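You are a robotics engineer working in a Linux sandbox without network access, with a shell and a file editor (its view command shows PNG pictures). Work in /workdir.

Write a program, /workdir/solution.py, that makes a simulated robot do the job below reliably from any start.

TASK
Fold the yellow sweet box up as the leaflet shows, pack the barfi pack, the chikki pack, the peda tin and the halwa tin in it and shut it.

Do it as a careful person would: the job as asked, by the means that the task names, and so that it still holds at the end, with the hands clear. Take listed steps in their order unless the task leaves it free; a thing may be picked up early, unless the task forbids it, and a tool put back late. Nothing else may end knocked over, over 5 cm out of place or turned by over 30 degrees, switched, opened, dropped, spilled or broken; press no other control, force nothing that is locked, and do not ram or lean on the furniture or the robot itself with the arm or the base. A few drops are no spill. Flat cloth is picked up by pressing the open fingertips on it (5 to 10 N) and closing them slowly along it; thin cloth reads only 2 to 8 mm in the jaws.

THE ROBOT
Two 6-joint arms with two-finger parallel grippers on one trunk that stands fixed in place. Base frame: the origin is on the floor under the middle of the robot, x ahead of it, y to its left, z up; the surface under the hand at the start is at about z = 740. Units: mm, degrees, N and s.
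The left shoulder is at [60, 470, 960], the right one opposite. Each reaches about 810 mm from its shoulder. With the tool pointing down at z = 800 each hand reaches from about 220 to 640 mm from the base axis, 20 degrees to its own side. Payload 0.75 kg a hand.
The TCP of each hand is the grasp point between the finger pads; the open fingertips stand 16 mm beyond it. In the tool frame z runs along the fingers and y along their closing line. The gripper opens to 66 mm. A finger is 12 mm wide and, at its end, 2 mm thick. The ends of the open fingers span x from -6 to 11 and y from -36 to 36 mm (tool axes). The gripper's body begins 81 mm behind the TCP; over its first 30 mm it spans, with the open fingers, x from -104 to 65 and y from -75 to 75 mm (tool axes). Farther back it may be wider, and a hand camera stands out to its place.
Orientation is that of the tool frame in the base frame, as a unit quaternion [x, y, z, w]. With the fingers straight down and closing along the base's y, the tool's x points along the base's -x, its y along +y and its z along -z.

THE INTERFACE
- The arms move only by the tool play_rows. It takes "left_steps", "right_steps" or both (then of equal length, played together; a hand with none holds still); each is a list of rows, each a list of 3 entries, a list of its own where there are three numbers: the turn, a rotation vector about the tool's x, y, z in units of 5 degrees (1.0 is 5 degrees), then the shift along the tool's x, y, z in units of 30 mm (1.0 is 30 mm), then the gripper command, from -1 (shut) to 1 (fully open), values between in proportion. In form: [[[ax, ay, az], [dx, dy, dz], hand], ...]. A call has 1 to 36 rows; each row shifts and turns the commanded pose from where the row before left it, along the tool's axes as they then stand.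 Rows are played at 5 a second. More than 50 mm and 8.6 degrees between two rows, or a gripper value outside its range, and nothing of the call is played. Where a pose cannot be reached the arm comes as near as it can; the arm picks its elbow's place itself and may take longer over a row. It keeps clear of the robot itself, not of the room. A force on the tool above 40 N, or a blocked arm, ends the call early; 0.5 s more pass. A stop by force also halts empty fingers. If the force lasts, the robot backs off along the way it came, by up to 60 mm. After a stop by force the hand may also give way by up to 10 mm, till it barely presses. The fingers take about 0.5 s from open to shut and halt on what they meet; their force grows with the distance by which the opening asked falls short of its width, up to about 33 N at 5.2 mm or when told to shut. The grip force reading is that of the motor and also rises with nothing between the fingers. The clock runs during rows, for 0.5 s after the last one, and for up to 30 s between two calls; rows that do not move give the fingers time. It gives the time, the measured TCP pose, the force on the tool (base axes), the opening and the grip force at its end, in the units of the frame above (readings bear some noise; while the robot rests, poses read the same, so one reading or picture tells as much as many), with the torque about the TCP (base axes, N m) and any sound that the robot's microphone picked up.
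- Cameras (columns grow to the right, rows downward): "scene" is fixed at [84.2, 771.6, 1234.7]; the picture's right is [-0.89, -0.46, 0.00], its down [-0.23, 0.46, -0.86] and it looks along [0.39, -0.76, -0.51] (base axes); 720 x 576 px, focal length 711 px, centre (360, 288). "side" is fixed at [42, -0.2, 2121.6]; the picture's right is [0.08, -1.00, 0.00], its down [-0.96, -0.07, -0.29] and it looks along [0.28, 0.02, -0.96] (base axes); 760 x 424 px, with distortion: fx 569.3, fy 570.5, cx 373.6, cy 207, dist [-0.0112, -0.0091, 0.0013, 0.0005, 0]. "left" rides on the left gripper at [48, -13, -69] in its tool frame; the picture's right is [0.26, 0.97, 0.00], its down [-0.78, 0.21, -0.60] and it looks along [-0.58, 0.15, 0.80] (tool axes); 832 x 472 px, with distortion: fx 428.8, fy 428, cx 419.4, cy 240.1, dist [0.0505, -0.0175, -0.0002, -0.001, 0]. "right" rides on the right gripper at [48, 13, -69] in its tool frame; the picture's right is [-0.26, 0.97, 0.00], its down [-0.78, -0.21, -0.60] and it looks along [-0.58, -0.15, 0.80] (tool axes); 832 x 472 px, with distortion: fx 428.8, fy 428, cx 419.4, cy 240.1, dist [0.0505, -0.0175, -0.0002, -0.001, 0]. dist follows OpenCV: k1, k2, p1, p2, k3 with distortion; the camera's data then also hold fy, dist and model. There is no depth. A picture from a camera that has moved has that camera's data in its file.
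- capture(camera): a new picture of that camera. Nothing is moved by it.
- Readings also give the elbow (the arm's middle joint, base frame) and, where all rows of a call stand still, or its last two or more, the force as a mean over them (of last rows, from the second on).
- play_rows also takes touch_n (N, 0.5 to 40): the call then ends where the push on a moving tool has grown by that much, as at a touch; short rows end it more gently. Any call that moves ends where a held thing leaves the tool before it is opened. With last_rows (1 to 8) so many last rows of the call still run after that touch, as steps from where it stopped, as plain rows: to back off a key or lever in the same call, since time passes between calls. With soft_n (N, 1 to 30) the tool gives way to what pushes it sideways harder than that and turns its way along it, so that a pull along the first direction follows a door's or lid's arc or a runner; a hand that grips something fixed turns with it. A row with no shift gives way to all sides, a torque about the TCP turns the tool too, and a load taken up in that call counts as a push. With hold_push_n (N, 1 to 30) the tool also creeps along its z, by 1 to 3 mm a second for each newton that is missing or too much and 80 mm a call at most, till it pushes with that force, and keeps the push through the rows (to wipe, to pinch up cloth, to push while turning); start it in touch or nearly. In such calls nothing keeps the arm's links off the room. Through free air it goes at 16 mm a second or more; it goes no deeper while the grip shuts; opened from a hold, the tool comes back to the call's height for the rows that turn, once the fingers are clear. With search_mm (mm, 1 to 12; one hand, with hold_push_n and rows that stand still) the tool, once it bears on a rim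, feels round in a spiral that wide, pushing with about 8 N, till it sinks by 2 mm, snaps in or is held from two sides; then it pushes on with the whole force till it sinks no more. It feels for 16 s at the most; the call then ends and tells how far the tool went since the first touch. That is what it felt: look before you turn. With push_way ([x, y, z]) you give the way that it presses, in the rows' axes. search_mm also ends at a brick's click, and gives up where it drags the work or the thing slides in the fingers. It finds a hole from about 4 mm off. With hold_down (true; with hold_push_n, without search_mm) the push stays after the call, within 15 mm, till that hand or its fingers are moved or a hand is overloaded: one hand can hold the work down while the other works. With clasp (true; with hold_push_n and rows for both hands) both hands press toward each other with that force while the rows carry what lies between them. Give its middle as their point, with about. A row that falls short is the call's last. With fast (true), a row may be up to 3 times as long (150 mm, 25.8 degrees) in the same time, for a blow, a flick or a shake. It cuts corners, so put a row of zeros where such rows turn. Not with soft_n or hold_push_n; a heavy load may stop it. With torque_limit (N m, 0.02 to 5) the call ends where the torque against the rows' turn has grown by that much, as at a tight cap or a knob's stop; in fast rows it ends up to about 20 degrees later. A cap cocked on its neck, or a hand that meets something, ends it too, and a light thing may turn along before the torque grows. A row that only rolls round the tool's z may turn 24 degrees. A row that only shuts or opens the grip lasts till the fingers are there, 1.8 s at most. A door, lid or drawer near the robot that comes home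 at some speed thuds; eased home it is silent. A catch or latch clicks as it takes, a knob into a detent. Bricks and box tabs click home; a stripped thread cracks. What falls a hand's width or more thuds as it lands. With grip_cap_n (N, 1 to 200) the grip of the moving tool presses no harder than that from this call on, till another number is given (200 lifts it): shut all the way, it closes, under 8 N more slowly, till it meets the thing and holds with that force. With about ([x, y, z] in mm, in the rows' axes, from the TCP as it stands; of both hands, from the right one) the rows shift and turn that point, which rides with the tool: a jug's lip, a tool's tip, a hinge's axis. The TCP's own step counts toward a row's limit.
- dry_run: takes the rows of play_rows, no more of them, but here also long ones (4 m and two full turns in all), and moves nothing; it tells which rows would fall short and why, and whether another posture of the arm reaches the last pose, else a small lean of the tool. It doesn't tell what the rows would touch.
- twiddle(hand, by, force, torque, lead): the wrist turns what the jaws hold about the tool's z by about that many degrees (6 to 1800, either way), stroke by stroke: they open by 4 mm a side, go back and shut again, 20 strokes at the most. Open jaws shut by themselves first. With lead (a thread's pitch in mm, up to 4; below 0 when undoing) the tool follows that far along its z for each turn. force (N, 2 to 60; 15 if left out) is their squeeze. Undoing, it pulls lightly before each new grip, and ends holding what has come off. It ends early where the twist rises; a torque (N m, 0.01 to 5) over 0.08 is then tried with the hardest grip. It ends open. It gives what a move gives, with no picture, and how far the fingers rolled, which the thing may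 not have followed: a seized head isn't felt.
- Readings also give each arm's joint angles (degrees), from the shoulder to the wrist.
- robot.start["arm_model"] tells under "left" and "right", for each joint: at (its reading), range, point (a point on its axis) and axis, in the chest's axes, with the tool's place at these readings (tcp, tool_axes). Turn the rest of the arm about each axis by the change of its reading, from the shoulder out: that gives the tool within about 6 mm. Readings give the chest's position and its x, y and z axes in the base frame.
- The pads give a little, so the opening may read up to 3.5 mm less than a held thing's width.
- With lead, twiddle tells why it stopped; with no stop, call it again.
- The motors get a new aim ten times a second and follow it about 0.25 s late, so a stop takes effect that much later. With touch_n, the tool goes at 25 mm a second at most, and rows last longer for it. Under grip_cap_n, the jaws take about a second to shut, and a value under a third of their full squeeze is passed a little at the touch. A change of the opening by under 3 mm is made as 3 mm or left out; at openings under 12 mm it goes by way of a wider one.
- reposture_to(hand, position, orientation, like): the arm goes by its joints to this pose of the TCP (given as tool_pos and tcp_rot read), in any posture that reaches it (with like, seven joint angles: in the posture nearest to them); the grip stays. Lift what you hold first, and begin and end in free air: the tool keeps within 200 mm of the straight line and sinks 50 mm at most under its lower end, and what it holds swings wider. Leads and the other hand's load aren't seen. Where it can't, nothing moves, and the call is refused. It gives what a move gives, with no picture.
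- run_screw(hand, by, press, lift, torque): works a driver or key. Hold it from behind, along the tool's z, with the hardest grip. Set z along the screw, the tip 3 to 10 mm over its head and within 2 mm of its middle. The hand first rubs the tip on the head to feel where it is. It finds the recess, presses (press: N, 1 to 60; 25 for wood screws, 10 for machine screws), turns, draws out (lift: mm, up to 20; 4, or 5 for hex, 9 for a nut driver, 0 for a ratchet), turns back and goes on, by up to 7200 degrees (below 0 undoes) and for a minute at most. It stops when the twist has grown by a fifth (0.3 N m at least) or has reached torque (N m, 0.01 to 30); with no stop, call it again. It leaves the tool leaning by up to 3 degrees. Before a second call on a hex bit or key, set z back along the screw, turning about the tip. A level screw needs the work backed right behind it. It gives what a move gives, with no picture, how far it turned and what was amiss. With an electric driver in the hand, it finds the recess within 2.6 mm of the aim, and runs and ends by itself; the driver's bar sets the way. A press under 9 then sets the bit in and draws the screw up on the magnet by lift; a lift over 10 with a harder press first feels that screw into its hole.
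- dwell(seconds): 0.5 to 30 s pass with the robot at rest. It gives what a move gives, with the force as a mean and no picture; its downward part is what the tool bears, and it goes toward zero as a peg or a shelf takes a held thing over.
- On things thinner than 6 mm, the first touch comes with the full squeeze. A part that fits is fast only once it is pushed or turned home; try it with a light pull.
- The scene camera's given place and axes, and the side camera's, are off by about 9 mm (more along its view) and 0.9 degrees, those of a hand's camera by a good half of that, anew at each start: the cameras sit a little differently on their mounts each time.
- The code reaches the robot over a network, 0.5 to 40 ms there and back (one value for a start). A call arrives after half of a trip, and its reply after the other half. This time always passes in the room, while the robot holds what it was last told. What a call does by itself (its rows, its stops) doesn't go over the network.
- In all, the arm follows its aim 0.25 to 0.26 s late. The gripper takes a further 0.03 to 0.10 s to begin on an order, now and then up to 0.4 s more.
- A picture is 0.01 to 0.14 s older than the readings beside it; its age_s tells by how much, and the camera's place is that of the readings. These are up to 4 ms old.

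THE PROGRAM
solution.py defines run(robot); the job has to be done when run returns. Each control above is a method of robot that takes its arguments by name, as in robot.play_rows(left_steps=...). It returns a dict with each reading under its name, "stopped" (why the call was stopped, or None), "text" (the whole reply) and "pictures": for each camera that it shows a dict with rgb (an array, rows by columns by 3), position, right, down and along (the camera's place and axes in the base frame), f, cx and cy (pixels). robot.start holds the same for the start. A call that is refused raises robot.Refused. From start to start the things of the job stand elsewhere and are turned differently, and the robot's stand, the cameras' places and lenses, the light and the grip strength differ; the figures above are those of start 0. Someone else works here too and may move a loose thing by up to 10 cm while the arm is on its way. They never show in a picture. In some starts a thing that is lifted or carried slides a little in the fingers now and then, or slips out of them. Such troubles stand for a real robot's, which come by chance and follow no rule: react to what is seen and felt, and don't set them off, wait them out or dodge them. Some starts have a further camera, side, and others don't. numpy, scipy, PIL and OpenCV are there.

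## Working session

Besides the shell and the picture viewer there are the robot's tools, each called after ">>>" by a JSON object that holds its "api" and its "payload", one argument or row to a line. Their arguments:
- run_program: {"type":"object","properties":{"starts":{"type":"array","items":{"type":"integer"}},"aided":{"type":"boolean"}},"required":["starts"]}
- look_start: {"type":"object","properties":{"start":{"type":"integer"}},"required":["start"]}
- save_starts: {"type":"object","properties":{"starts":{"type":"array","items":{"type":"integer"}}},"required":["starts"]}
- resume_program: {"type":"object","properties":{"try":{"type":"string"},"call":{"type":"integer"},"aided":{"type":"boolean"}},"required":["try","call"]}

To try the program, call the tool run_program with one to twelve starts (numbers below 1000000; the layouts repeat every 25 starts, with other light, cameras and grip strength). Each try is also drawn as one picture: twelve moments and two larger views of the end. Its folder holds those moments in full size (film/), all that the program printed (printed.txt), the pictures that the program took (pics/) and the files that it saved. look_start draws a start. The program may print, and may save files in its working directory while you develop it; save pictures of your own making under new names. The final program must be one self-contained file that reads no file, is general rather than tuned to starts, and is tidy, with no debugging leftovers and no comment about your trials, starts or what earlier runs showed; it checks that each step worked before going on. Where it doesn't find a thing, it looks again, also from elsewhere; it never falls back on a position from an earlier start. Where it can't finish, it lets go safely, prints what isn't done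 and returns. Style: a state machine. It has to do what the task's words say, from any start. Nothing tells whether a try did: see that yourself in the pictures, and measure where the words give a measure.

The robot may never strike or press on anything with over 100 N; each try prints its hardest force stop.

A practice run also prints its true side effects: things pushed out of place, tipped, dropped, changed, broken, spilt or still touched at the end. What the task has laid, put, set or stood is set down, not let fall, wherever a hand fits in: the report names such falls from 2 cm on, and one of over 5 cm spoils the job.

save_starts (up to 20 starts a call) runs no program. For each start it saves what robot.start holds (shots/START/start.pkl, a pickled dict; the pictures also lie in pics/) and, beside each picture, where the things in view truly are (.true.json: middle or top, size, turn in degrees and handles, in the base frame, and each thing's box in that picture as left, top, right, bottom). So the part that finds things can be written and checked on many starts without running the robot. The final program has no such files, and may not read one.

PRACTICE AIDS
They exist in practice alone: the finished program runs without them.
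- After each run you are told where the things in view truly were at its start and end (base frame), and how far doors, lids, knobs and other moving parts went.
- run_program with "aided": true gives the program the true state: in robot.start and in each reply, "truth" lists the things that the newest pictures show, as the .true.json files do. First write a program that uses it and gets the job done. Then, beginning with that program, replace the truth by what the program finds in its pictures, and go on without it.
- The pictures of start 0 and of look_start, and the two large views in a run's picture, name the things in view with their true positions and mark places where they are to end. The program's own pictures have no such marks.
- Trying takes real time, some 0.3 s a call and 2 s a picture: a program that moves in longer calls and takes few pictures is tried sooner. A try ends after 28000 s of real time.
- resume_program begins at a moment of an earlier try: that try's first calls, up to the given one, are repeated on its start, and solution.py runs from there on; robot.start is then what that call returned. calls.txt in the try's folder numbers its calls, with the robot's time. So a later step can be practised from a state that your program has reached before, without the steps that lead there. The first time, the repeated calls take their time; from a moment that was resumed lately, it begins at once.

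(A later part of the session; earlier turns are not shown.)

```bash
cd /workdir; cat src/c_rig.py src/d_box.py
```

```text
class Spot:
    """Where a hand is to be: the point between its fingertips, its axes, its opening and its push (N)."""

    def __init__(self, tip, tool, opening, push=(0.0, 0.0, 0.0)):
        self.tip, self.tool, self.opening = np.asarray(tip, float), tool, float(opening)
        self.push = np.asarray(push, float)

    def but(self, shift=(0, 0, 0), opening=None, push=None):
        return Spot(self.tip + shift, self.tool, self.opening if opening is None else opening,
                    self.push if push is None else push)

    def towards(self, end, part):
        turn = rot_vector(self.tool.T @ end.tool)
        return Spot(self.tip + (end.tip - self.tip) * part, self.tool @ rot(turn * part),
                    self.opening + (end.opening - self.opening) * part, self.push + (end.push - self.push) * part)

    def rows_to(self, end, step):
        turn = np.linalg.norm(rot_vector(self.tool.T @ end.tool))
        return int(max(np.linalg.norm(end.tip - self.tip) / step, turn / 5, np.linalg.norm(end.push - self.push) / 8,
                       abs(end.opening - self.opening) / 25)) + 1

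    def points(self):
        return self.tip + hand_points(self.opening) @ self.tool.T

    def distance(self, points):
        return distance_to_hand(points, self.tip, self.tool, self.opening).min()


class Rig:
    """Both arms: moves them through spots and keeps their readings."""

    def __init__(self, robot):
        self.robot = robot
        self.reply, self.clicks = robot.start, 0
        self.arms = {hand: Arm(hand, robot.start) for hand in HANDS}

    def aimed(self, hand):
        arm = self.arms[hand]
        return Spot(*arm.tip(arm.aim), arm.opening, arm.push)

    def actual(self, hand):
        arm = self.arms[hand]
        return Spot(*arm.tip(arm.q), arm.width)

    def line_steps(self, paths, step):
        """Joint angles, opening and push, row by row, for hands that pass through their spots in time together."""
        spots = {hand: [self.aimed(hand)] + list(path) for hand, path in paths.items()}
        steps = {hand: [] for hand in paths}
        for k in range(max(len(path) for path in paths.values())):
            legs = {hand: (path[min(k, len(path) - 1)], path[min(k + 1, len(path) - 1)]) for hand, path in spots.items()}
            count = max(start.rows_to(end, step) for start, end in legs.values())
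            for hand, (start, end) in legs.items():
                arm = self.arms[hand]
                for i in range(1, count + 1):
                    spot = start.towards(end, i / count)
                    q = arm.joints_for(spot.tip, spot.tool, steps[hand][-1][0] if steps[hand] else arm.aim)
                    steps[hand].append((q, spot.opening, spot.push))
        return steps

    def joint_steps(self, hand, spot):
        """The same for a hand whose joints all turn evenly, except that it keeps its height and keeps off the stand."""
        arm, start = self.arms[hand], self.aimed(hand)
        change = arm.joints_for(spot.tip, spot.tool) - arm.aim
        count = int(max(np.linalg.norm(spot.tip - start.tip) / 30, np.abs(change[3:]).sum() / 7, np.abs(change[:3]).sum() / 4)) + 1
        steps = []
        for part in np.arange(1, count + 1) / count:
            q = arm.aim + change * part
            passed = Spot(*arm.tip(q), spot.opening)
            short = np.maximum((BENCH + 5 - passed.points()[:, 0].min(), 0, min(start.tip[2], spot.tip[2]) - passed.tip[2]), 0)
            steps.append((arm.joints_for(passed.tip + short, passed.tool, q) if short.max() > 1 else q, spot.opening, spot.push))
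        return steps

    def play(self, steps, free=False, **options):
        count = max(len(path) for path in steps.values()) + 1
        for first in range(0, count, 36):
            rows = {hand + "_steps": [self.arms[hand].row(*path[min(i, len(path) - 1)])
                                      for i in range(first, min(count, first + 36))] for hand, path in steps.items()}
            self.note(self.robot.play_rows(**rows, **options))
            if self.reply["stopped"] or "out of reach" in self.reply["text"]:
                for arm in self.arms.values():
                    arm.adopt()
                    arm.lost = True
                raise Stopped(self.reply["stopped"] or "a pose was out of reach")
        for hand in steps:
            if free and not self.arms[hand].lost:
                self.arms[hand].learn(0.3)

    def move(self, paths, step=20.0, free=False, **options):
        self.play(self.line_steps(paths, step), free, **options)

    def go(self, hand, *spots, **options):
        self.move({hand: spots}, **options)

    def rise(self, hands, height):
        """Stop pushing, then go straight up until the fingertips are that high above the table."""
        spots = {hand: self.aimed(hand).but(push=(0, 0, 0)) for hand in hands}
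        paths = {hand: [spot, spot.but(UP * (TABLE + height - spot.tip[2]))] for hand, spot in spots.items()
                 if spot.tip[2] < TABLE + height - 5}
        if paths:
            self.move(paths)

    def travel(self, spots):
        """Through free air, joint by joint."""
        self.play({hand: self.joint_steps(hand, spot) for hand, spot in spots.items()}, free=True)
        for hand in spots:
            arm = self.arms[hand]
            if arm.lost:
                tcp, tool = arm.commanded
                self.note(self.robot.reposture_to(hand=hand, position=tcp.tolist(),
                                                  orientation=Rotation.from_matrix(tool).as_quat().tolist()))
                arm.lost = False

    def room(self, hand, spots, others=(), enough=-np.inf):
        """The least that the spots leave to the joints' ends, the table, the stand and the other things."""
        arm, least = self.arms[hand], np.inf
        for spot in spots:
            points = spot.points()
            least = min(least, joint_room(arm.joints_for(spot.tip, spot.tool)), points[48:, 2].min() - TABLE - 8,
                        points[:, 0].min() - BENCH, *(spot.distance(body) - 5 for body in others))
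            if least <= enough:
                break
        return least

    def choose(self, hand, spots_for, choices, others=None, least=-np.inf, ample=12.0):
        """The earliest of the choices whose spots leave ample room, else the one that leaves most, if that is enough."""
        others = [self.aimed(other(hand)).points()] if others is None else others
        best = (least, None)
        for choice in choices:
            room = self.room(hand, spots_for(choice), others, best[0])
            if room > best[0]:
                best = (room, choice)
            if room > ample:
                break
        return best[1]

    def wait(self, seconds):
        self.note(self.robot.dwell(seconds=seconds))

    def note(self, reply):
        self.reply = reply
        self.clicks += "click" in reply["text"]
        for arm in self.arms.values():
            arm.read(reply)


class Frame:
    """The box's frame on the table: x across it away from the robot, y towards the lid, z up."""

    def __init__(self, x, y, yaw, lid_side):
        self.origin = np.array([x, y, TABLE])
        self.yaw, self.lid_side = yaw, lid_side
        self.axes = rot_z(yaw) @ np.diag([1.0, lid_side, 1.0])

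    def place(self, points):
        return self.origin + np.asarray(points, float) @ self.axes.T

    def local(self, points):
        return (points - self.origin) @ self.axes

    def towards(self, end, part):
        x, y, _ = self.origin + (end.origin - self.origin) * part
        return Frame(x, y, self.yaw + (end.yaw - self.yaw) * part, self.lid_side)

    def tool(self, lean_x, lean_y, facing):
        return rot_z(self.yaw) @ attitude(lean_x, lean_y * self.lid_side, facing * self.lid_side)

    def spot(self, point, pose, opening=0.0, push=(0, 0, 0)):
        return Spot(self.place(point), self.tool(*pose), opening, self.axes @ push)


# ---------------------------------------------------------------- the box

def mirrored(outline):
    return [(-x, y) for x, y in outline]


def whole(half):
    return half + mirrored(half)[::-1]


def list_panels():
    """Each panel's parent, a point of its crease, the way out from the crease, and its outline on the flat blank."""
    panels = {
        "base": (None, (0, 0), (1, 0), whole([(81.6, -71.6), (81.6, 71.6)])),
        "front": ("base", (0, -71.6), (0, -1), whole([(83.1, -71.6), (83.1, -122.6)])),
        "top": ("front", (0, -122.6), (0, -1), whole([(78.2, -122.6), (78.2, -129.4)])),
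        "inner": ("top", (0, -129.4), (0, -1),
                  whole([(78, -129.4), (75, -176.7), (61, -176.7), (59.5, -179.8), (28.5, -179.8), (27, -176.7)])),
        "back": ("base", (0, 71.6), (0, 1), whole([(80.6, 71.6), (80.6, 122.6)])),
        "lid": ("back", (0, 122.6), (0, 1), whole([(77.1, 122.6), (77.1, 255.6)])),
        "flap": ("lid", (0, 255.6), (0, 1), whole([(72, 255.6), (60, 297.8)]))}
    for name, s in (("far", 1), ("near", -1)):
        for part, parent, (x, y), (dx, dy), outline in (
                ("side", "base", (81.6, 0), (1, 0), [(81.6, -68.2), (132.6, -68.2), (132.6, 68.2), (81.6, 68.2)]),
                ("front ear", name + " side", (107, -68.2), (0, -1),
                 [(84.3, -68.2), (84.3, -126.8), (120, -126.8), (130, -107), (130, -68.2)]),
                ("back ear", name + " side", (107, 68.2), (0, 1),
                 [(84.3, 68.2), (84.3, 125.3), (120, 125.3), (130, 106), (130, 68.2)]),
                ("wing", "lid", (77.1, 204), (1, 0),
                 [(77.1, 127.8), (88, 131.5), (99, 141), (110, 157), (119.4, 176), (119.4, 232), (77.1, 248.3)])):
            panels[name + " " + part] = (parent, (s * x, y), (s * dx, dy), outline if s > 0 else mirrored(outline))
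    return panels


PANELS = list_panels()
CREASES = [name for name in PANELS if name != "base"]
CARD = 3.0
SLOT = [(26.7, -65.8), (63.2, -65.8), (63.2, -61.3), (26.7, -61.3)]


def folded(angles):
    """For each panel, the turn and the shift that take it from the flat blank to its place in the box's frame."""
    places = {}
    for name, (parent, point, out, _) in PANELS.items():
        turn, shift = places[parent] if parent else (np.eye(3), np.zeros(3))
        pivot = np.array([*point, CARD / 2])
        own = rot(np.array([out[1], -out[0], 0.0]) * angles.get(name, 0.0))
        places[name] = (turn @ own, shift + turn @ (pivot - own @ pivot))
    return places


def rim(outline, step):
    """Points along an outline on the flat blank."""
    corners = np.array(outline, float)
    points = [np.linspace(a, b, int(np.linalg.norm(b - a) / step) + 1, endpoint=False)
              for a, b in zip(corners, np.roll(corners, -1, 0))]
    return np.c_[np.vstack(points), np.full(sum(map(len, points)), CARD / 2)]


def spread(name):
    """Points all over a panel, on the flat blank."""
    points = rim(PANELS[name][3], 12.0)
    return np.vstack([points.mean(0) + (points - points.mean(0))[::step] / step for step in (1, 2, 4)])


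SPREADS = {name: spread(name) for name in PANELS}


def surface(frame, angles):
    """Points all over the box, in the base frame."""
    return frame.place(np.vstack([SPREADS[name] @ turn.T + shift for name, (turn, shift) in folded(angles).items()]))
```

```bash
cd /workdir; cat src/e_vision.py src/f_eyes.py
```

```text
# ---------------------------------------------------------------- pictures

class View:
    """A picture freed of lens distortion, where it was taken from, and which of its parts are hidden."""

    def __init__(self, picture, position, axes, doubt):
        self.position, self.axes = position, axes
        self.doubt = np.repeat(doubt, 3)        # of its place (mm) and its axes (degrees)
        self.focal = np.array([picture["f"], picture.get("fy", picture["f"])])
        self.centre = np.array([picture["cx"], picture["cy"]])
        lens = np.array([[self.focal[0], 0, self.centre[0]], [0, self.focal[1], self.centre[1]], [0, 0, 1]])
        distortion = np.array(picture.get("dist", np.zeros(5)), float)
        self.rgb = cv2.GaussianBlur(cv2.undistort(picture["rgb"], lens, distortion).astype(np.float32), (0, 0), 0.8)
        red, green, blue = cv2.split(self.rgb)
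        self.chroma = np.minimum(red, 1.25 * green) - blue
        self.yellow = (self.chroma > 0.42 * self.rgb.max(2) + 3).astype(np.uint8)
        inside = cv2.undistort(np.full(red.shape, 255, np.uint8), lens, distortion)
        self.hidden = cv2.dilate((inside < 250).astype(np.uint8), np.ones((5, 5)))

    def pose(self, error):
        return self.position + error[:3], rot(error[3:]) @ self.axes

    def project(self, points, error=np.zeros(6)):
        position, axes = self.pose(error)
        seen = (points - position) @ axes
        return seen[:, :2] / np.maximum(seen[:, 2:], 5.0) * self.focal + self.centre

    def ground(self, pixels, height):
        """Where the rays through these pixels meet the level at that height above the table."""
        rays = np.c_[(pixels - self.centre) / self.focal, np.ones(len(pixels))] @ self.axes.T
        return self.position + rays * ((TABLE + height - self.position[2]) / np.minimum(rays[:, 2], -0.02))[:, None]

    def hide(self, points, margin):
        ahead = points[(points - self.position) @ self.axes[:, 2] > 5]
        if len(ahead) > 2:
            hull = cv2.convexHull(self.project(ahead).astype(np.int32))
            cv2.fillConvexPoly(self.hidden, hull, 1)
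            cv2.polylines(self.hidden, [hull], True, 1, 2 * margin)


def sample(image, pixels, outside):
    x, y = (np.atleast_2d(pixels[..., k]).astype(np.float32) for k in (0, 1))
    return cv2.remap(image, x, y, cv2.INTER_LINEAR, borderValue=outside).reshape(pixels.shape[:-1])


class Rims:
    """Points along the outlines of the base, of its two slots and of the other panels."""

    def __init__(self, step):
        outlines = [panel[3] for panel in PANELS.values()]
        rims = [rim(outline, step) for outline in outlines[:1] + [SLOT, mirrored(SLOT)] + outlines[1:]]
        counts = [len(points) for points in rims]
        self.points = np.vstack(rims)
        self.panel = np.repeat([0, 0] + list(range(len(PANELS))), counts)
        self.loops = np.split(np.arange(len(self.points)), np.cumsum(counts)[:-1])
        self.next = np.concatenate([np.roll(loop, -1) for loop in self.loops])

    def placed(self, frame, angles):
        """The points, and the normals of their panels, in the base frame."""
        turns, shifts = (np.array(part)[self.panel] for part in zip(*folded(angles).values()))
        return frame.place(np.einsum("nij,nj->ni", turns, self.points) + shifts), turns[:, :, 2] @ frame.axes.T

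    def draw(self, pixels, shape):
        mask = np.zeros(shape, np.uint8)
        for k, loop in enumerate(self.loops):
            cv2.fillPoly(mask, [np.round(pixels[loop] * 8).astype(np.int32)], int(k not in (1, 2)), shift=3)
        return mask


COARSE, FINE = Rims(40.0), Rims(4.0)


class Fit:
    """Fits the box's place and angles, and the cameras' errors, to the yellow outlines in some views."""

    def __init__(self, views, frame, angles, frame_doubt, angle_doubts):
        self.views, self.lid_side = views, frame.lid_side
        self.prior = np.r_[frame.origin[:2], frame.yaw, [angles.get(name, 0.0) for name in CREASES], np.zeros(6 * len(views))]
        self.doubt = np.concatenate([frame_doubt, [angle_doubts.get(name, 0.01) for name in CREASES]]
                                    + [view.doubt for view in views])
        self.values = self.prior.copy()
        self.first_view = 3 + len(CREASES)
        self.small = [((view.yellow[2::4, 2::4] > 0), view.hidden[2::4, 2::4] == 0) for view in views]
        self.information, self.agreement = None, 0.0

    def box(self, values=None):
        values = self.values if values is None else values
        return Frame(*values[:3], self.lid_side), dict(zip(CREASES, values[3:]))

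    def pixels(self, rims, values):
        """In each view, the outlines of those faces that the panels turn to it."""
        points, normals = rims.placed(*self.box(values))
        for view, error in zip(self.views, values[self.first_view:].reshape(-1, 6)):
            facing = np.sign(((view.position - points) * normals).sum(1, keepdims=True))
            yield view.project(points + CARD / 2 * facing * normals, error)

    def cost(self, values):
        cost = 3 * np.sum(((values - self.prior) / self.doubt) ** 2)
        for pixels, (yellow, free) in zip(self.pixels(COARSE, values), self.small):
            drawn = COARSE.draw((pixels - 2) / 4, yellow.shape) > 0
            cost += np.count_nonzero(drawn & free & ~yellow) - np.count_nonzero(drawn & yellow)
        return cost

    def search(self):
        """Bring the areas to overlap, one doubtful value after the other, in ever smaller steps."""
        loose = np.flatnonzero(self.doubt > 3.5)
        best = self.cost(self.values)
        for scale, counts in ((0.5, range(-5, 6)), (0.5, (-1, 1)), (0.25, (-2, -1, 1, 2)), (0.25, (-1, 1)), (0.1, (-2, -1, 1, 2)),
                              (0.1, (-1, 1)), (0.04, (-2, -1, 1, 2))):
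            for k in loose:
                start = self.values.copy()
                for count in counts:
                    trial = start.copy()
                    trial[k] += count * scale * self.doubt[k]
                    cost = self.cost(trial) if k < 3 or k >= self.first_view or trial[k] > -3 else np.inf
                    if cost < best:
                        best, self.values = cost, trial
        return best

    def edges(self, view, pixels, reach):
        """For the points on the drawn outline: their numbers, normals and distances to the outline seen (nan: none)."""
        tangent = pixels[FINE.next] - pixels
        length = np.linalg.norm(tangent, axis=1)
        normal = tangent[:, ::-1] * (1, -1) / np.maximum(length, 1e-6)[:, None]
        middle = pixels + tangent / 2
        drawn = FINE.draw(pixels, view.hidden.shape).astype(np.float32)
        before, after = (sample(drawn, middle + side * 2.5 * normal, 0.5) for side in (-1, 1))
        normal *= np.sign(before - after)[:, None]
        chosen = np.flatnonzero((np.abs(before - after) > 0.8) & (length > 0.7) & (length < 40)
                                & (sample(view.hidden, middle, 1) == 0))
        if not len(chosen):
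            return chosen, normal[chosen], np.zeros(0)
        steps = np.arange(-reach - 2, reach + 2.5)
        along = middle[chosen, None] + steps[:, None] * normal[chosen, None]
        chroma, yellow, hidden = sample(view.chroma, along, 0), sample(view.yellow, along, 0), sample(view.hidden, along, 1)
        drop = chroma[:, :-2] - chroma[:, 2:]
        early, peak, late = drop[:, :-2], drop[:, 1:-1], drop[:, 2:]
        found = ((peak >= early) & (peak > late) & (chroma[:, 4:] < 0.55 * chroma[:, :-4] - 3)
                 & (yellow[:, :-4] > 0) & (hidden[:, 4:] == 0))
        offsets = np.where(found, steps[2:-2] + (late - early) / np.maximum(4 * peak - 2 * early - 2 * late, 1e-6), np.inf)
        nearest = offsets[np.arange(len(chosen)), np.abs(offsets).argmin(1)]
        return chosen, normal[chosen], np.where(np.isfinite(nearest), nearest, np.nan)

    def refine(self, reaches=(24, 16, 12, 8, 6, 4, 4)):
        """Draw the outlines onto the edges that are seen."""
        free = np.flatnonzero(self.doubt > 0.02)
        for reach in reaches:
            now = list(self.pixels(FINE, self.values))
            moved = [list(self.pixels(FINE, self.values + 0.01 * (np.arange(len(self.values)) == k))) for k in free]
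            slopes, offsets = [], []
            for index, view in enumerate(self.views):
                chosen, normal, offset = self.edges(view, now[index], reach)
                change = np.array([pixels[index] - now[index] for pixels in moved]) / 0.01
                slopes.append(((change[:, chosen] + change[:, FINE.next[chosen]]) / 2 * normal).sum(2).T)
                offsets.append(offset)
            slope, offset = np.vstack(slopes), np.concatenate(offsets)
            self.agreement = np.count_nonzero(np.abs(offset) < 3) / max(len(offset), 40)
            slope, offset = slope[np.isfinite(offset)], offset[np.isfinite(offset)]
            step, firmness = np.zeros(len(free)), self.doubt[free] ** -2.0
            for _ in range(4):
                weights = 0.2 / (1 + ((offset - slope @ step) / (reach / 4)) ** 2) * min(1.0, 6 / reach)
                self.information = slope.T @ (slope * weights[:, None])
                step = np.linalg.solve(self.information + np.diag(firmness),
                                       slope.T @ (weights * offset) + firmness * (self.prior - self.values)[free])
            self.values[free] += step
        self.spread = self.doubt.copy()
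        self.spread[free] = np.sqrt(np.diag(np.linalg.inv(self.information + np.diag(firmness))))
        return self


def find_leaflet(view):
    """Points all over the sloping leaflet, placed by the two large pictures at its foot; none if these are not seen."""
    _, _, stats, centres = cv2.connectedComponentsWithStats(view.yellow)
    marks = [(area, mark) for area, mark in zip(stats[:, 4], view.ground(centres, 43)) if 100 < area < 5000 and LEAFLET < mark[0] < 900]
    pairs = [(min(area, second_area), left, right) for (area, left), (second_area, right) in itertools.permutations(marks, 2)
             if 160 < left[1] - right[1] < 270 and abs(left[0] - right[0]) < 80]
    if not pairs:
        return np.zeros((0, 3))
    _, left, right = max(pairs, key=lambda pair: pair[0])
    across = left - right
    upwards = cos(60) * np.cross(across, UP) + sin(60) * np.linalg.norm(across) * UP
    return np.array([right + a * across + u * upwards for a in np.linspace(-0.62, 1.57, 20) for u in np.linspace(-0.23, 1.23, 13)])


class Sweet:
    """A pack or a tin: its look, its size, and where it was last seen."""

    def __init__(self, name, hues, saturation, size):
        self.name, self.hues, self.saturation = name, hues, saturation
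        length, width, height = self.length, self.width, self.height = size
        self.round = length == width
        self.radius = width / 2 if self.round else np.hypot(length, width) / 2
        self.place, self.yaw, self.held_by, self.packed = None, 0.0, None, False
        if self.round:
            ring = np.array([(cos(a), sin(a), 0) for a in range(0, 360, 10)])
            self.corners = np.vstack([ring * (width / 2 - 1), ring * (width / 2 - 2) + height * UP])
        else:
            self.corners = np.array([(x * length / 2, y * width / 2, z * height) for x in (-1, 1) for y in (-1, 1) for z in (0, 1)])

    def points(self, x, y, yaw, floor=0.0):
        return self.corners @ rot_z(yaw).T + (x, y, TABLE + floor)

    def surface(self):
        if self.place is None:
            return np.zeros((0, 3))
        corners = self.points(*self.place, self.yaw)
        return corners[::3] if self.round else ((corners[:, None] + corners) / 2).reshape(-1, 3)

    def colour(self, view, on_card):
        """The pixels of its colour; on the card, without the dark or thin patches that shade and blur give that hue."""
        hue, saturation, value = cv2.split(cv2.cvtColor(view.rgb, cv2.COLOR_RGB2HSV))
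        low, high = self.hues
        mask = ((hue - low) % 360 < high - low) & (saturation > self.saturation) & (saturation * value > 8)
        strong = mask & (saturation > self.saturation + 0.11)
        if on_card:
            bright = mask & (value > 0.55 * cv2.dilate(cv2.erode(value * strong, np.ones((3, 3))), np.ones((81, 81))))
            mask = cv2.morphologyEx(bright.astype(np.uint8), cv2.MORPH_OPEN, np.ones((3, 3))) > 0
        return mask & (cv2.dilate(cv2.erode(strong.astype(np.uint8), np.ones((2, 2))), np.ones((9, 9))) > 0)

    def finds(self, view, floor=0.0):
        """For each patch of its colour: how badly its outline fits there (mm), and the x, y and yaw that fit best."""
        mask, found = self.colour(view, floor > 0), []
        ways = np.array([(cos(a), sin(a)) for a in range(0, 360, 10)])
        count, labels = cv2.connectedComponents(cv2.dilate(mask.astype(np.uint8), np.ones((9, 9))))
        for label in range(1, count):
            pixels = np.argwhere(mask & (labels == label))[:, ::-1]
            middle = view.ground((pixels.min(0) + pixels.max(0))[None] / 2, floor + self.height / 2)[0]
            scale = (middle - view.position) @ view.axes[:, 2] / view.focal[0]
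            if not (180 < middle[0] < 850 and abs(middle[1]) < 620 and 150 < len(pixels) * scale ** 2 < 6000):
                continue
            reach = (pixels @ ways.T).max(0) + 0.3
            open_ways = sample(view.hidden, pixels[(pixels @ ways.T).argmax(0)] + 3 * ways, 1) == 0

            def misses(pose):
                miss = ((view.project(self.points(*pose, floor)) @ ways.T).max(0) - reach) * scale
                return np.where(open_ways, miss, np.minimum(miss, 0) + 0.05 * miss)

            best = min((least_squares(misses, (*middle[:2], yaw), loss="soft_l1", max_nfev=15)
                        for yaw in ((0,) if self.round else range(0, 180, 30))), key=lambda solution: solution.cost)
            fill = len(pixels) / cv2.contourArea(cv2.convexHull(view.project(self.points(*best.x, floor)).astype(np.float32)))
            if fill > 0.15:
                found.append((np.sqrt(np.mean(best.fun ** 2)) + 6 * np.mean(~open_ways), best.x))
        return sorted(found, key=lambda find: find[0])


def list_sweets():
    return [Sweet("barfi pack", (80, 160), 0.19, (62, 44, 22)), Sweet("chikki pack", (-15, 11), 0.34, (62, 40, 20)),
            Sweet("peda tin", (205, 245), 0.29, (50, 50, 22)), Sweet("halwa tin", (11, 29), 0.44, (50, 50, 22))]


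class Eyes:
    """Takes pictures, and keeps what is known of the cameras' true places."""

    def __init__(self, rig):
        self.rig = rig
        self.mounts = {}
        for hand, arm in rig.arms.items():
            picture = rig.robot.start["pictures"][hand]
            self.mounts[hand] = (arm.read_tool.T @ (np.array(picture["position"]) - arm.read_tcp) + TO_TCP * UP,
                                 arm.read_tool.T @ camera_axes(picture))
        picture = rig.robot.start["pictures"]["scene"]
        self.scene = (np.array(picture["position"], float), camera_axes(picture))
        self.finger_margin = 45

    def camera(self, hand, q, errors=None):
        """Place and axes of a hand's camera at these joint readings."""
        arm = self.rig.arms[hand]
        errors = arm.errors if errors is None else errors
        wrist, tool = arm.wrist(q, errors)
        shift, axes = self.mounts[hand]
        return wrist + tool @ (shift + errors[6:9]), tool @ rot(errors[9:12]) @ axes

    def spot(self, hand, target, bearing, slope, distance, roll=0.0):
        """The spot from which the hand's camera, at that bearing and slope from the target, sees it beyond the fingers."""
        shift, axes = self.mounts[hand]
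        eye = target + distance * (sin(slope) * heading(bearing) + cos(slope) * UP)
        along, right = -sin(slope - 9) * heading(bearing) - cos(slope - 9) * UP, heading(bearing + 90)
        tool = rot(along * roll) @ np.array([right, np.cross(along, right), along]).T @ axes.T
        return Spot(eye - tool @ (shift - TO_TIP * UP), tool, 66)

    def survey(self, hand, frame, count):
        """Spots all over the flat blank with joint angles as unlike as may be, in the order of the wrist's roll."""
        spots = [self.spot(hand, frame.place((0, y, 0)), *sight) for y in (-60, 50, 160)
                 for sight in itertools.product(range(0, 360, 30), (16, 38, 60), (230, 320), (-18, 0, 18))]
        spots = [spot for spot in spots if spot.tip[2] > TABLE + 75 and SIGN[hand] * spot.tip[1] < 150
                 and (spot.points() @ (1, 0, -0.55)).max() < LEAFLET - 0.55 * TABLE - 30
                 and spot.points()[:, 0].min() > BENCH + 25 and self.rig.room(hand, [spot]) > 15]
        joints = np.array([self.rig.arms[hand].joints_for(spot.tip, spot.tool) for spot in spots])
        scaled, chosen = joints / joints.std(0), [int(joints[:, 5].argmin())]
        while len(chosen) < count:
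            chosen.append(int(np.linalg.norm(scaled[:, None] - scaled[chosen], axis=2).min(1).argmax()))
        return [spots[k] for k in sorted(chosen, key=lambda k: joints[k, 5])]

    def take(self, name, doubt=(1.0, 0.15)):
        return self.view(name, self.rig.robot.capture(camera=name)["pictures"][name], doubt)

    def view(self, name, picture, doubt):
        view = View(picture, *(self.camera(name, self.rig.arms[name].q) if name in HANDS else self.scene), doubt)
        ball = 42.0 * np.vstack([np.eye(3), -np.eye(3)])
        for hand, arm in self.rig.arms.items():
            spot = self.rig.actual(hand)
            for side in (-1, 1):
                for k in range(len(FINGER) - 1):
                    view.hide(spot.tip + finger_points(spot.opening, side, FINGER[k:k + 2]) @ spot.tool.T,
                              self.finger_margin if hand == name else 5)
            if hand != name:
                wrist, _, elbow, _ = forward(hand, arm.q + arm.errors[:6])
                for body in (spot.points()[48:], np.vstack([wrist + ball, elbow + ball]), np.vstack([elbow + ball, shoulder(hand) + ball])):
                    view.hide(body, 5)
        return view

    def calibrate(self, sightings, frame, scene_view):
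        """Finds the arms' and cameras' errors, and returns the blank's true place, from where the cameras stood over it."""
        def misses(values):
            true = Frame(*values[-3:], frame.lid_side)
            back = frame.axes @ true.axes.T
            errors, result = dict(zip(HANDS, values[:-3].reshape(2, -1))), []
            for hand, q, (seen_position, seen_axes), weights in sightings:
                position, axes = self.camera(hand, q, errors[hand])
                miss = weights @ np.r_[frame.place(true.local(position)) - seen_position, rot_vector(back @ axes @ seen_axes.T)]
                result.append(miss / (1 + miss @ miss / 25) ** 0.4 if robust else miss)
            return np.r_[np.concatenate(result), values[:-3] / np.tile(ARM_DOUBT, 2)]

        values = np.r_[np.zeros(2 * len(ARM_DOUBT)), frame.origin[:2], frame.yaw]
        for robust in (False, True):
            solution = least_squares(misses, values, max_nfev=8, xtol=1e-4)
            values = solution.x
        for arm, errors in zip(self.rig.arms.values(), values[:-3].reshape(2, -1)):
            arm.errors = errors
        self.misses = solution.fun[:6 * len(sightings)].reshape(-1, 6)
        frame = Frame(*values[-3:], frame.lid_side)
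        scene_view.doubt = np.repeat([9.0, 0.9], 3)
        seen = sighting(scene_view, frame)
        self.scene, self.finger_margin = seen[0] if seen else self.scene, 12
        return frame


def camera_axes(picture):
    u, _, v = np.linalg.svd(np.array([picture["right"], picture["down"], picture["along"]], float).T)
    return u @ v


def sighting(view, frame):
    """The camera's pose as the flat blank shows it, and the weights of its errors; None if the blank doesn't fit."""
    fit = Fit([view], frame, {}, (0.01, 0.01, 0.01), {})
    fit.search()
    fit.refine((40, 30, 24, 16, 12, 8, 6, 4, 4))
    if fit.agreement < 0.7:
        return None
    spread = np.linalg.inv(fit.information + np.diag(view.doubt ** -2.0)) + np.diag(np.repeat([0.5, 0.1], 3) ** 2)
    return view.pose(fit.values[-6:]), np.linalg.inv(np.linalg.cholesky(spread))
```

```bash
cd /workdir; cat src/g_hands.py
```

```text
# ---------------------------------------------------------------- handwork

class Crease:
    """A crease that lies on the table, and the hand's spots for turning the flap beyond it."""

    def __init__(self, frame, point, out, length):
        self.frame, self.length = frame, length
        self.point, self.out = np.array([*point, 0.0]), np.array([*out, 0.0])
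        self.slant, self.facing = 0, 0

    def poses(self, slants):
        """Slants along the crease, with either facing that closes the fingers across it."""
        return [(slant, facing) for slant in slants for facing in ((270, 90) if self.out[0] else (180, 0))]

    def posed(self, pose):
        self.slant, self.facing = pose
        return self

    def tool(self, lean):
        frame = self.frame
        slant = (0, self.slant) if self.out[0] else (self.slant, 0)
        return rot(frame.axes @ np.cross(UP, self.out) * frame.lid_side * lean) @ frame.tool(*slant, self.facing)

    def along(self, angle):
        return cos(angle) * self.out + sin(angle) * UP

    def pinch(self, turn, span, opening, height, force=0.0):
        """The inner fingertip on the card short of the crease, the outer one 'span' from it, turned up about it."""
        inner = self.point - (62 - self.length) * self.out + height * UP
        return Spot(self.frame.place(inner + span / 2 * self.along(turn)), self.tool(-turn), opening, (0, 0, -force))

    def behind(self, angle, radius, lean, opening=66.0, press=0.0, drive=0.0, deeper=0.0):
        """The outer fingertip behind the flap at that angle, pressing towards the crease and driving it on."""
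        frame, tool = self.frame, self.tool(lean)
        radial, normal = self.along(angle), self.along(angle + 90)
        finger = frame.place(self.point + 1.5 * UP + radius * radial - 1.5 * normal) + deeper * tool[:, 2]
        across = tool[:, 1] * np.sign(tool[:, 1] @ frame.axes @ self.out)
        return Spot(finger - opening / 2 * across, tool, opening, frame.axes @ (drive * normal - press * radial))


class Hands:
    """What the two hands do to the box. 'front' is the hand on the front wall's side, 'back' the other."""

    def __init__(self, rig, frame):
        self.rig, self.frame, self.angles = rig, frame, dict.fromkeys(CREASES, 0.0)
        self.front, self.back = ("right", "left") if frame.lid_side > 0 else ("left", "right")

    def end(self, hand):
        return 1 if hand == self.back else -1

    def surface(self):
        return surface(self.frame, self.angles)

    def headroom(self):
        """The height at which the fingertips pass over the box."""
        return max(85.0, self.surface()[:, 2].max() - TABLE + 30)

    def approach(self, hand, spot):
        """Over the box to above the spot, and down to it."""
        rig, height = self.rig, self.headroom()
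        rig.rise([hand], height)
        rig.travel({hand: spot.but(UP * max(0.0, TABLE + height - spot.tip[2]), push=(0, 0, 0))})
        if spot.tip[2] < TABLE + height:
            rig.go(hand, spot, free=True)

    def let_go(self, hands):
        """From wherever the hands have stopped: stop pushing, open the fingers a little and draw back along them."""
        spots = {hand: self.rig.actual(hand) for hand in hands}
        paths = {}
        for hand, spot in spots.items():
            spot.opening = min(66.0, spot.opening + 16)
            if spot.tip[2] < TABLE + self.headroom():
                paths[hand] = [spot, spot.but(4 * UP), spot.but(45 * UP - 25 * spot.tool[:, 2])]
        if paths:
            self.rig.move(paths, 12, grip_cap_n=200)

    def hold(self, hand, x, y, leans=(28, 34, 22, 40)):
        """Press the card down on the table with the shut fingers, leaning out of the other hand's way."""
        rig, end = self.rig, self.end(hand)
        poses = [(0, end * lean, facing) for lean in leans for facing in (180 + 90 * end, 180 - 90 * end)]
        pose = rig.choose(hand, lambda pose: [self.frame.spot((x, y, z), pose) for z in (3, 85)], poses, [])
        self.approach(hand, self.frame.spot((x, y, 13), pose))
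        rig.go(hand, self.frame.spot((x, y, 3), pose), self.frame.spot((x, y, 3), pose, push=(0, 0, -17)), step=5)

    def drag(self, goal):
        """Slide the blank to the goal with the fingertips of both hands."""
        rig, start = self.rig, self.frame
        holds = {self.back: ((0, 190), (0, 12, 90)), self.front: ((0, -20), (0, -15, 270))}

        def spot(frame, hand, height, push=(0, 0, 0)):
            return frame.spot((*holds[hand][0], height), holds[hand][1]).but(push=push)

        rig.rise(HANDS, self.headroom())
        rig.travel({hand: spot(start, hand, self.headroom()) for hand in HANDS})
        rig.move({hand: [spot(start, hand, 13)] for hand in HANDS}, free=True)
        rig.move({hand: [spot(start, hand, 3), spot(start, hand, 3, -9 * UP)] for hand in HANDS}, 5)
        paths = {}
        for hand in HANDS:
            height = rig.actual(hand).tip[2] - TABLE
            way = spot(goal, hand, 0).tip - spot(start, hand, 0).tip
            push = 3.5 * way / max(np.linalg.norm(way), 1.0) - 5 * UP
            paths[hand] = [spot(start.towards(goal, part), hand, height, push) for part in (0, 0.25, 0.5, 0.75, 1)]
        rig.move(paths, 8)
        rig.move({hand: [rig.actual(hand).but(UP * z, opening=0) for z in (0, 15, 85)] for hand in HANDS}, 15)

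    def slide(self, goal):
        """Take the box by its finished front wall and slide it to the goal."""
        rig, hand, start = self.rig, self.front, self.frame

        def spot(frame, pose, z, opening):
            return frame.spot((0, -68.2, z), pose, opening)

        pose = rig.choose(hand, lambda pose: [spot(frame, pose, z, 40) for frame in (start, goal) for z in (32, 85)],
                          [(lean, 0, facing) for lean in (0, -10, -20) for facing in (180, 0)])
        self.approach(hand, spot(start, pose, 32, 40))
        rig.go(hand, spot(start, pose, 32, 0), spot(start, pose, 32, 0), grip_cap_n=12)
        rig.go(hand, spot(goal, pose, 32, 0), step=10)
        rig.go(hand, spot(goal, pose, 32, 40), spot(goal, pose, 32, 40), spot(goal, pose, 85, 40), grip_cap_n=200)

    def prise(self, hand, crease):
        """Raise a flat flap: pinch its edge against the card beside the crease and turn the hand."""
        rig, arm, length = self.rig, self.rig.arms[hand], crease.length
        inside, tilt, top, force = 62 - length, 2.6, 45.0, 21.0
        crease.posed(rig.choose(hand, lambda pose: [crease.posed(pose).pinch(turn, 66, 66, 3) for turn in (-6, 8, 20, 32, top)],
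                                crease.poses((0, -5, 5, -10, 10, -15, 15, -20, 20))))
        self.approach(hand, crease.pinch(-tilt, 66, 66, 14))
        rig.go(hand, crease.pinch(-tilt, 66, 66, 3), crease.pinch(-tilt, 66, 66, 3, force), step=5)
        height = rig.actual(hand).tip[2] - TABLE + 2.2
        rig.go(hand, crease.pinch(-tilt, 66, length + 4, height, force), grip_cap_n=10)
        inside = np.clip(arm.width + 2 - length, 5, inside)
        steps, q = [], arm.aim
        for turn in np.r_[1.5, 4.5, np.arange(9.5, top + tilt, 7)] - tilt:
            span = inside * cos(turn) + np.sqrt(length ** 2 - (inside * sin(turn)) ** 2)
            spot = crease.pinch(turn, span + 4 * max(0, 1 - (turn + tilt) / 15), length + (4 if turn < 0 else 0), height,
                                force - max(turn - 10, 0) / 4)
            q = arm.joints_for(spot.tip, spot.tool, q)
            steps.append((q, spot.opening, spot.push))
        rig.play({hand: steps})
        rig.go(hand, crease.pinch(turn, 66, 66, height, 6), crease.pinch(turn, 66, 66, height + 2),
               crease.pinch(turn, 66, 66, height + 12), crease.pinch(turn / 2, 66, 66, height + 35),
               crease.pinch(0, 66, 66, height + 70), grip_cap_n=200)

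    def push_up(self, hand, crease, angle, slants, radius):
        """Get a finger behind a flap that stands at that angle, and push it upright."""
        rig, length = self.rig, crease.length
        depth = min(length * sin(angle) - 1, 22)
        crease.posed(rig.choose(hand, lambda pose: [crease.posed(pose).behind(min(angle, 45), length + 8, 8, deeper=depth),
                                                    crease.behind(90, radius, 5, 40), crease.behind(135, radius, 15, 40)],
                                crease.poses(slants)))
        if angle > 45:
            self.approach(hand, crease.behind(angle - 14, length, 8, deeper=14))
            rig.go(hand, crease.behind(max(70, angle), radius, 5, 50, drive=2), step=8)
            return
        self.approach(hand, crease.behind(angle, length + 9, 8, deeper=depth - 7))
        rig.go(hand, crease.behind(angle, length + 8, 8, deeper=depth).but(push=-2 * UP), step=8)
        rig.go(hand, crease.behind(angle, length, 8, press=6, deeper=depth),
               crease.behind(angle + 10, length, 8, press=6, drive=2, deeper=depth),
               crease.behind(max(40, angle + 12), length, 8, press=6, drive=4, deeper=depth + 2),
               crease.behind(max(55, angle + 14), length, 8, press=3, drive=4, deeper=depth + 4),
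               crease.behind(max(70, angle + 16), radius, 5, 50, drive=4), step=8)

    def fold(self, hand, crease, angle, to, slants, seconds, drive):
        """Push a flap over to the angle 'to' and keep it there, so that the crease sets."""
        rig, radius = self.rig, crease.length - 14
        self.push_up(hand, crease, angle, slants, radius)
        rig.go(hand, *[crease.behind(a, radius, 5 if a < 130 else 15, 40 if a < 140 else 20, drive=4 if a < 130 else drive)
                       for a in (*np.arange(95, to, 20), to)], step=8)
        rig.wait(seconds)
        away = crease.behind(0.45 * to, radius + 8, 8, 48)
        rig.go(hand, *[crease.behind(a, radius + 2, 12, 30) for a in np.arange(to - 25, 100, -25)],
               crease.behind(0.5 * to + 10, radius + 4, 8, 48), away, away.but(45 * UP), step=12)

    def brace(self, hand, side):
        """Take a side by its faces, and keep it upright and the box down."""
        rig, end = self.rig, self.end(hand)

        def spot(pose, x, z, opening, force=0):
            return self.frame.spot((side * x, end * (12 + 0.5 * z), z), pose, opening, (0, 0, -force))

        poses = [(side * 9, end * lean, facing) for lean in (28, 34, 22) for facing in (180 + 90 * end, 180 - 90 * end)]
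        pose = rig.choose(hand, lambda pose: [spot(pose, 93, 85, 56), spot(pose, 88, 26, 56)], poses, [])
        self.approach(hand, spot(pose, 93, 70, 56))
        rig.go(hand, spot(pose, 86, 26, 56), spot(pose, 83, 26, 0), spot(pose, 83, 26, 0), spot(pose, 86, 26, 0, 12), step=12)

    def fold_ear(self, side, end):
        """Brace the side, sweep its ear round and pinch it flat against the side."""
        rig = self.rig
        hand = self.back if end > 0 else self.front

        def spot(pose, x, y, opening, z=26):
            return self.frame.spot((side * (x + opening / 2), end * y, z), pose, opening)

        self.brace(other(hand), side)
        poses = [(lean_x, end * lean_y, facing) for lean_y in (10, 16, 22, 28, 34) for lean_x in (0, -side * 8) for facing in (270, 90)]
        pose = rig.choose(hand, lambda pose: [spot(pose, 125, 90, 0), spot(pose, 108, 108, 0), spot(pose, 42, 60, 64),
                                              spot(pose, 77, 36, 12)], poses)
        self.approach(hand, spot(pose, 125, 90, 0))
        rig.go(hand, spot(pose, 105, 102, 0), spot(pose, 80, 107, 24), spot(pose, 58, 100, 48), spot(pose, 44, 82, 62),
               spot(pose, 42, 60, 64), spot(pose, 46, 38, 58), spot(pose, 66, 36, 32), spot(pose, 77, 36, 12), step=8)
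        rig.go(hand, spot(pose, 52, 42, 56), spot(pose, 44, 50, 64), spot(pose, 44, 50, 64, 80), spot(pose, 10, 100, 64, 95), step=12)
        braced = rig.aimed(other(hand)).but(push=(0, 0, 0))
        rig.go(other(hand), braced, braced.but(opening=50), braced.but(-70 * braced.tool[:, 2], 50))

    def roll(self):
        """With one finger, push the front wall up and the inner wall over the ears; then pinch both walls together."""
        rig, hand = self.rig, self.front
        way = [(-190, 4, 36, 0, 0, -2), (-176, 3, 36, 0, 4, -1), (-163, 26, 36, 0, 3.5, 1), (-140, 55, 36, 0, 4, 0),
               (-118, 62, 36, 0, 4, -2), (-97, 72, 34, 10, 3.5, -3), (-77, 75, 32, 28, 2.5, -4), (-58, 72, 30, 44, 1.5, -4),
               (-49, 59, 28, 50, 0, -6), (-45, 44, 16, 43, 1, -5), (-44, 29, 6, 32, 2, -6), (-49, 17, 0, 26, 1, -7),
               (-55, 12, 0, 19, 0, -5), (-62, 10, 0, 12, 0, -3)]       # the finger's y and z, lean, opening, push along y and z

        def path(slant):
            return [self.frame.spot((28, y - opening / 2 * cos(lean), z - opening / 2 * sin(lean)), (slant, -lean, 180), opening, (0, *push))
                    for y, z, lean, opening, *push in way]

        self.hold(self.back, 0, 50, (34, 28))
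        spots = path(rig.choose(hand, path, (6, 0, 12)))
        self.approach(hand, spots[0].but(8 * UP, push=(0, 0, 0)))
        rig.go(hand, *spots, step=7)
        rig.go(hand, spots[-1].but(opening=0, push=-4 * UP), grip_cap_n=12)

    def seat(self):
        """While the front hand pinches the wall, press on its top with the other till the tabs click."""
        rig, hand = self.rig, self.back

        def spot(pose, z, force=0):
            return self.frame.spot((-58, -69, z), pose, 0, (0, 0, -force))

        poses = [(-lean_x, lean_y, facing) for lean_x in (15, 22, 28) for lean_y in (15, 25, 32) for facing in (270, 90, 225, 45)]
        pose = rig.choose(hand, lambda pose: [spot(pose, 55), spot(pose, 85)], poses)
        rig.rise([hand], 75)
        rig.travel({hand: spot(pose, 78).but(self.frame.axes @ (-10, 50, 0))})
        rig.go(hand, spot(pose, 72), free=True)
        rig.go(self.front, rig.aimed(self.front).but(push=-8 * UP))
        rig.go(hand, spot(pose, 58), spot(pose, 57, 3), step=5)
        for force in (12, 20, 24, 27, 30, 33):
            rig.go(hand, spot(pose, 56, force), step=6)
            rig.wait(1)
            if rig.clicks:
                break
        rig.go(hand, spot(pose, 58), spot(pose, 80), spot(pose, 90).but(self.frame.axes @ (0, 80, 0)))
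        pinch = rig.aimed(self.front).but(push=(0, 0, 0))
        rig.go(self.front, pinch.but(opening=60), pinch.but(70 * UP, 60), grip_cap_n=200)

    def raise_lid(self):
        """Hold the base down, take the lid by its near wing and stand it upright with the back wall."""
        rig, frame, hand, wing = self.rig, self.frame, self.back, self.angles["near wing"]
        crease, start = Crease(frame, (-77.1, 185), (-1, 0), 42.5), self.angles["back"]

        def spot(pose, back, opening):
            turn, shift = folded({"back": back})["lid"]
            return Spot(frame.place(turn @ (crease.point + 1.5 * UP + 17 * crease.along(wing)) + shift),
                        frame.axes @ turn @ frame.axes.T @ crease.posed(pose).tool(90 - wing), opening)

        self.hold(self.front, 25, -15, (28, 22))
        pose = rig.choose(hand, lambda pose: [spot(pose, back, 0) for back in (0, 20, 40, 60, 85)], [(48, 90), (48, 270)])
        first, last = spot(pose, start, 36), spot(pose, 85, 40)
        self.approach(hand, first.but(-55 * first.tool[:, 2]))
        rig.go(hand, first, first.but(opening=0), first.but(opening=0), step=10, grip_cap_n=12)
        rig.go(hand, *[spot(pose, back, 0) for back in np.linspace(start, 85, 7)[1:]], step=10)
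        rig.wait(6)
        away = Spot(last.tip + 50 * UP, spot(pose, 55, 40).tool, 40)
        rig.go(hand, last, last, away, Spot(away.tip + frame.axes @ (0, 130, 0), spot(pose, 20, 40).tool, 40), grip_cap_n=200)

    def shut(self):
        """The back hand brings the lid over; the front hand steadies the box, tucks the flap in and presses the lid flush."""
        rig, frame, front, back = self.rig, self.frame, self.front, self.back
        wall, lid, flap = (self.angles[name] for name in ("back", "lid", "flap"))

        def on_lid(wall, lid, radius):
            turn, shift = folded({"back": wall, "lid": lid})["lid"]
            return turn @ (0, 122.6 + radius, 0) + shift, turn[:, 1], turn[:, 2]

        def behind(pose, wall, lid, radius, press, drive, lean=35):
            """The foremost finger behind the lid; with a radius beyond its end, hooked that far over it."""
            point, along, inwards = on_lid(wall, lid, min(radius, 134.5))
            over = max(radius - 134.5, 0)
            tip = point + over * np.array([0, -sin(lean), -cos(lean)]) + (35 + 0.45 * over) * np.array([0, cos(lean), -sin(lean)])
            return frame.spot(tip, (pose[0], lean, pose[1]), 66, press * along + drive * inwards)

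        def astride(pose, lid, down=3, forward=2):
            """One finger on the lid, the other behind the back wall."""
            top, rear = on_lid(90, lid, 45)[0], np.array([0, 73.1, 36])
            lean = np.degrees(np.arctan2(top[2] - rear[2], rear[1] - top[1]))
            return frame.spot((top + rear) / 2, (pose[0], lean, pose[1]), np.linalg.norm(top - rear), (0, -forward, -down))

        def on_flap(lid, flap, drive=0, off=0, radius=30):
            turn, shift = folded({"back": 90, "lid": lid, "flap": flap})["flap"]
            return frame.spot(turn @ (0, 255.6 + radius, -1 - off) + shift, (0, -48, 180), 0, drive * turn[:, 2])

        def on_wall(y, z, force=0, lean=48, opening=0):
            return frame.spot((0, y, z), (0, -lean, 180), opening, (0, 0, -force))

        def path(pose):
            way = [(wall, lid, 159.5, -1, 0), (wall + 10, lid + 3, 159.5, -1.5, 1), (max(62, wall + 12), max(6, lid + 4), 149.5, -1, 1.5),
                   (86, max(10, lid + 5), 110, 0, 1.5), (90, max(25, lid + 6), 85, 0, 2), (90, max(40, lid + 7), 56, 0, 2.5, 42),
                   (90, max(48, lid + 8), 48, 0, 3, 46)]
            return [behind(pose, *stage) for stage in way]

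        self.approach(front, on_wall(-61, 64))
        rig.go(front, on_wall(-61, 55), on_wall(-61, 54.5, 10), step=5)
        pose = rig.choose(back, lambda pose: path(pose) + [astride(pose, 63), astride(pose, 90)],
                          [(lean, facing) for lean in (0, 10, 20, -10) for facing in (180, 0)])
        self.approach(back, path(pose)[0].but(frame.axes @ (0, 14, 0), push=(0, 0, 0)))
        rig.go(back, *path(pose), step=7)
        rig.go(front, on_wall(-66, 60), on_wall(-115, 66), on_flap(63, flap, 0, 35))
        rig.go(back, astride(pose, 63), step=6)
        rig.go(front, on_flap(63, flap), on_flap(63, max(80, flap), 2), on_flap(63, 95, 4), on_flap(63, 106, 5), step=5)
        rig.move({back: [astride(pose, 71, 4), astride(pose, 79, 5)], front: [on_flap(71, 103, 5), on_flap(79, 101, 4, radius=20)]}, 3)
        rig.go(front, on_flap(79, 101, 0, 20, 20), on_wall(-100, 105, 0, 30), on_wall(-62, 100, 0, 3, 18))
        rig.move({back: [astride(pose, 84, 6)], front: [on_wall(-61, 68, 0, 3, 18)]}, 4)
        rig.move({back: [astride(pose, 88, 4)], front: [on_wall(-60, 54, 14, 3, 18)]}, 3)
        rig.wait(8)
        rig.go(back, astride(pose, 88, 0, 0), astride(pose, 88, 0, 0).but(frame.axes @ (0, 8, 25), 66), step=4)
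        rig.go(front, on_wall(-60, 56, 0, 3, 18), on_wall(-75, 90, 0, 3, 18), step=6)
```

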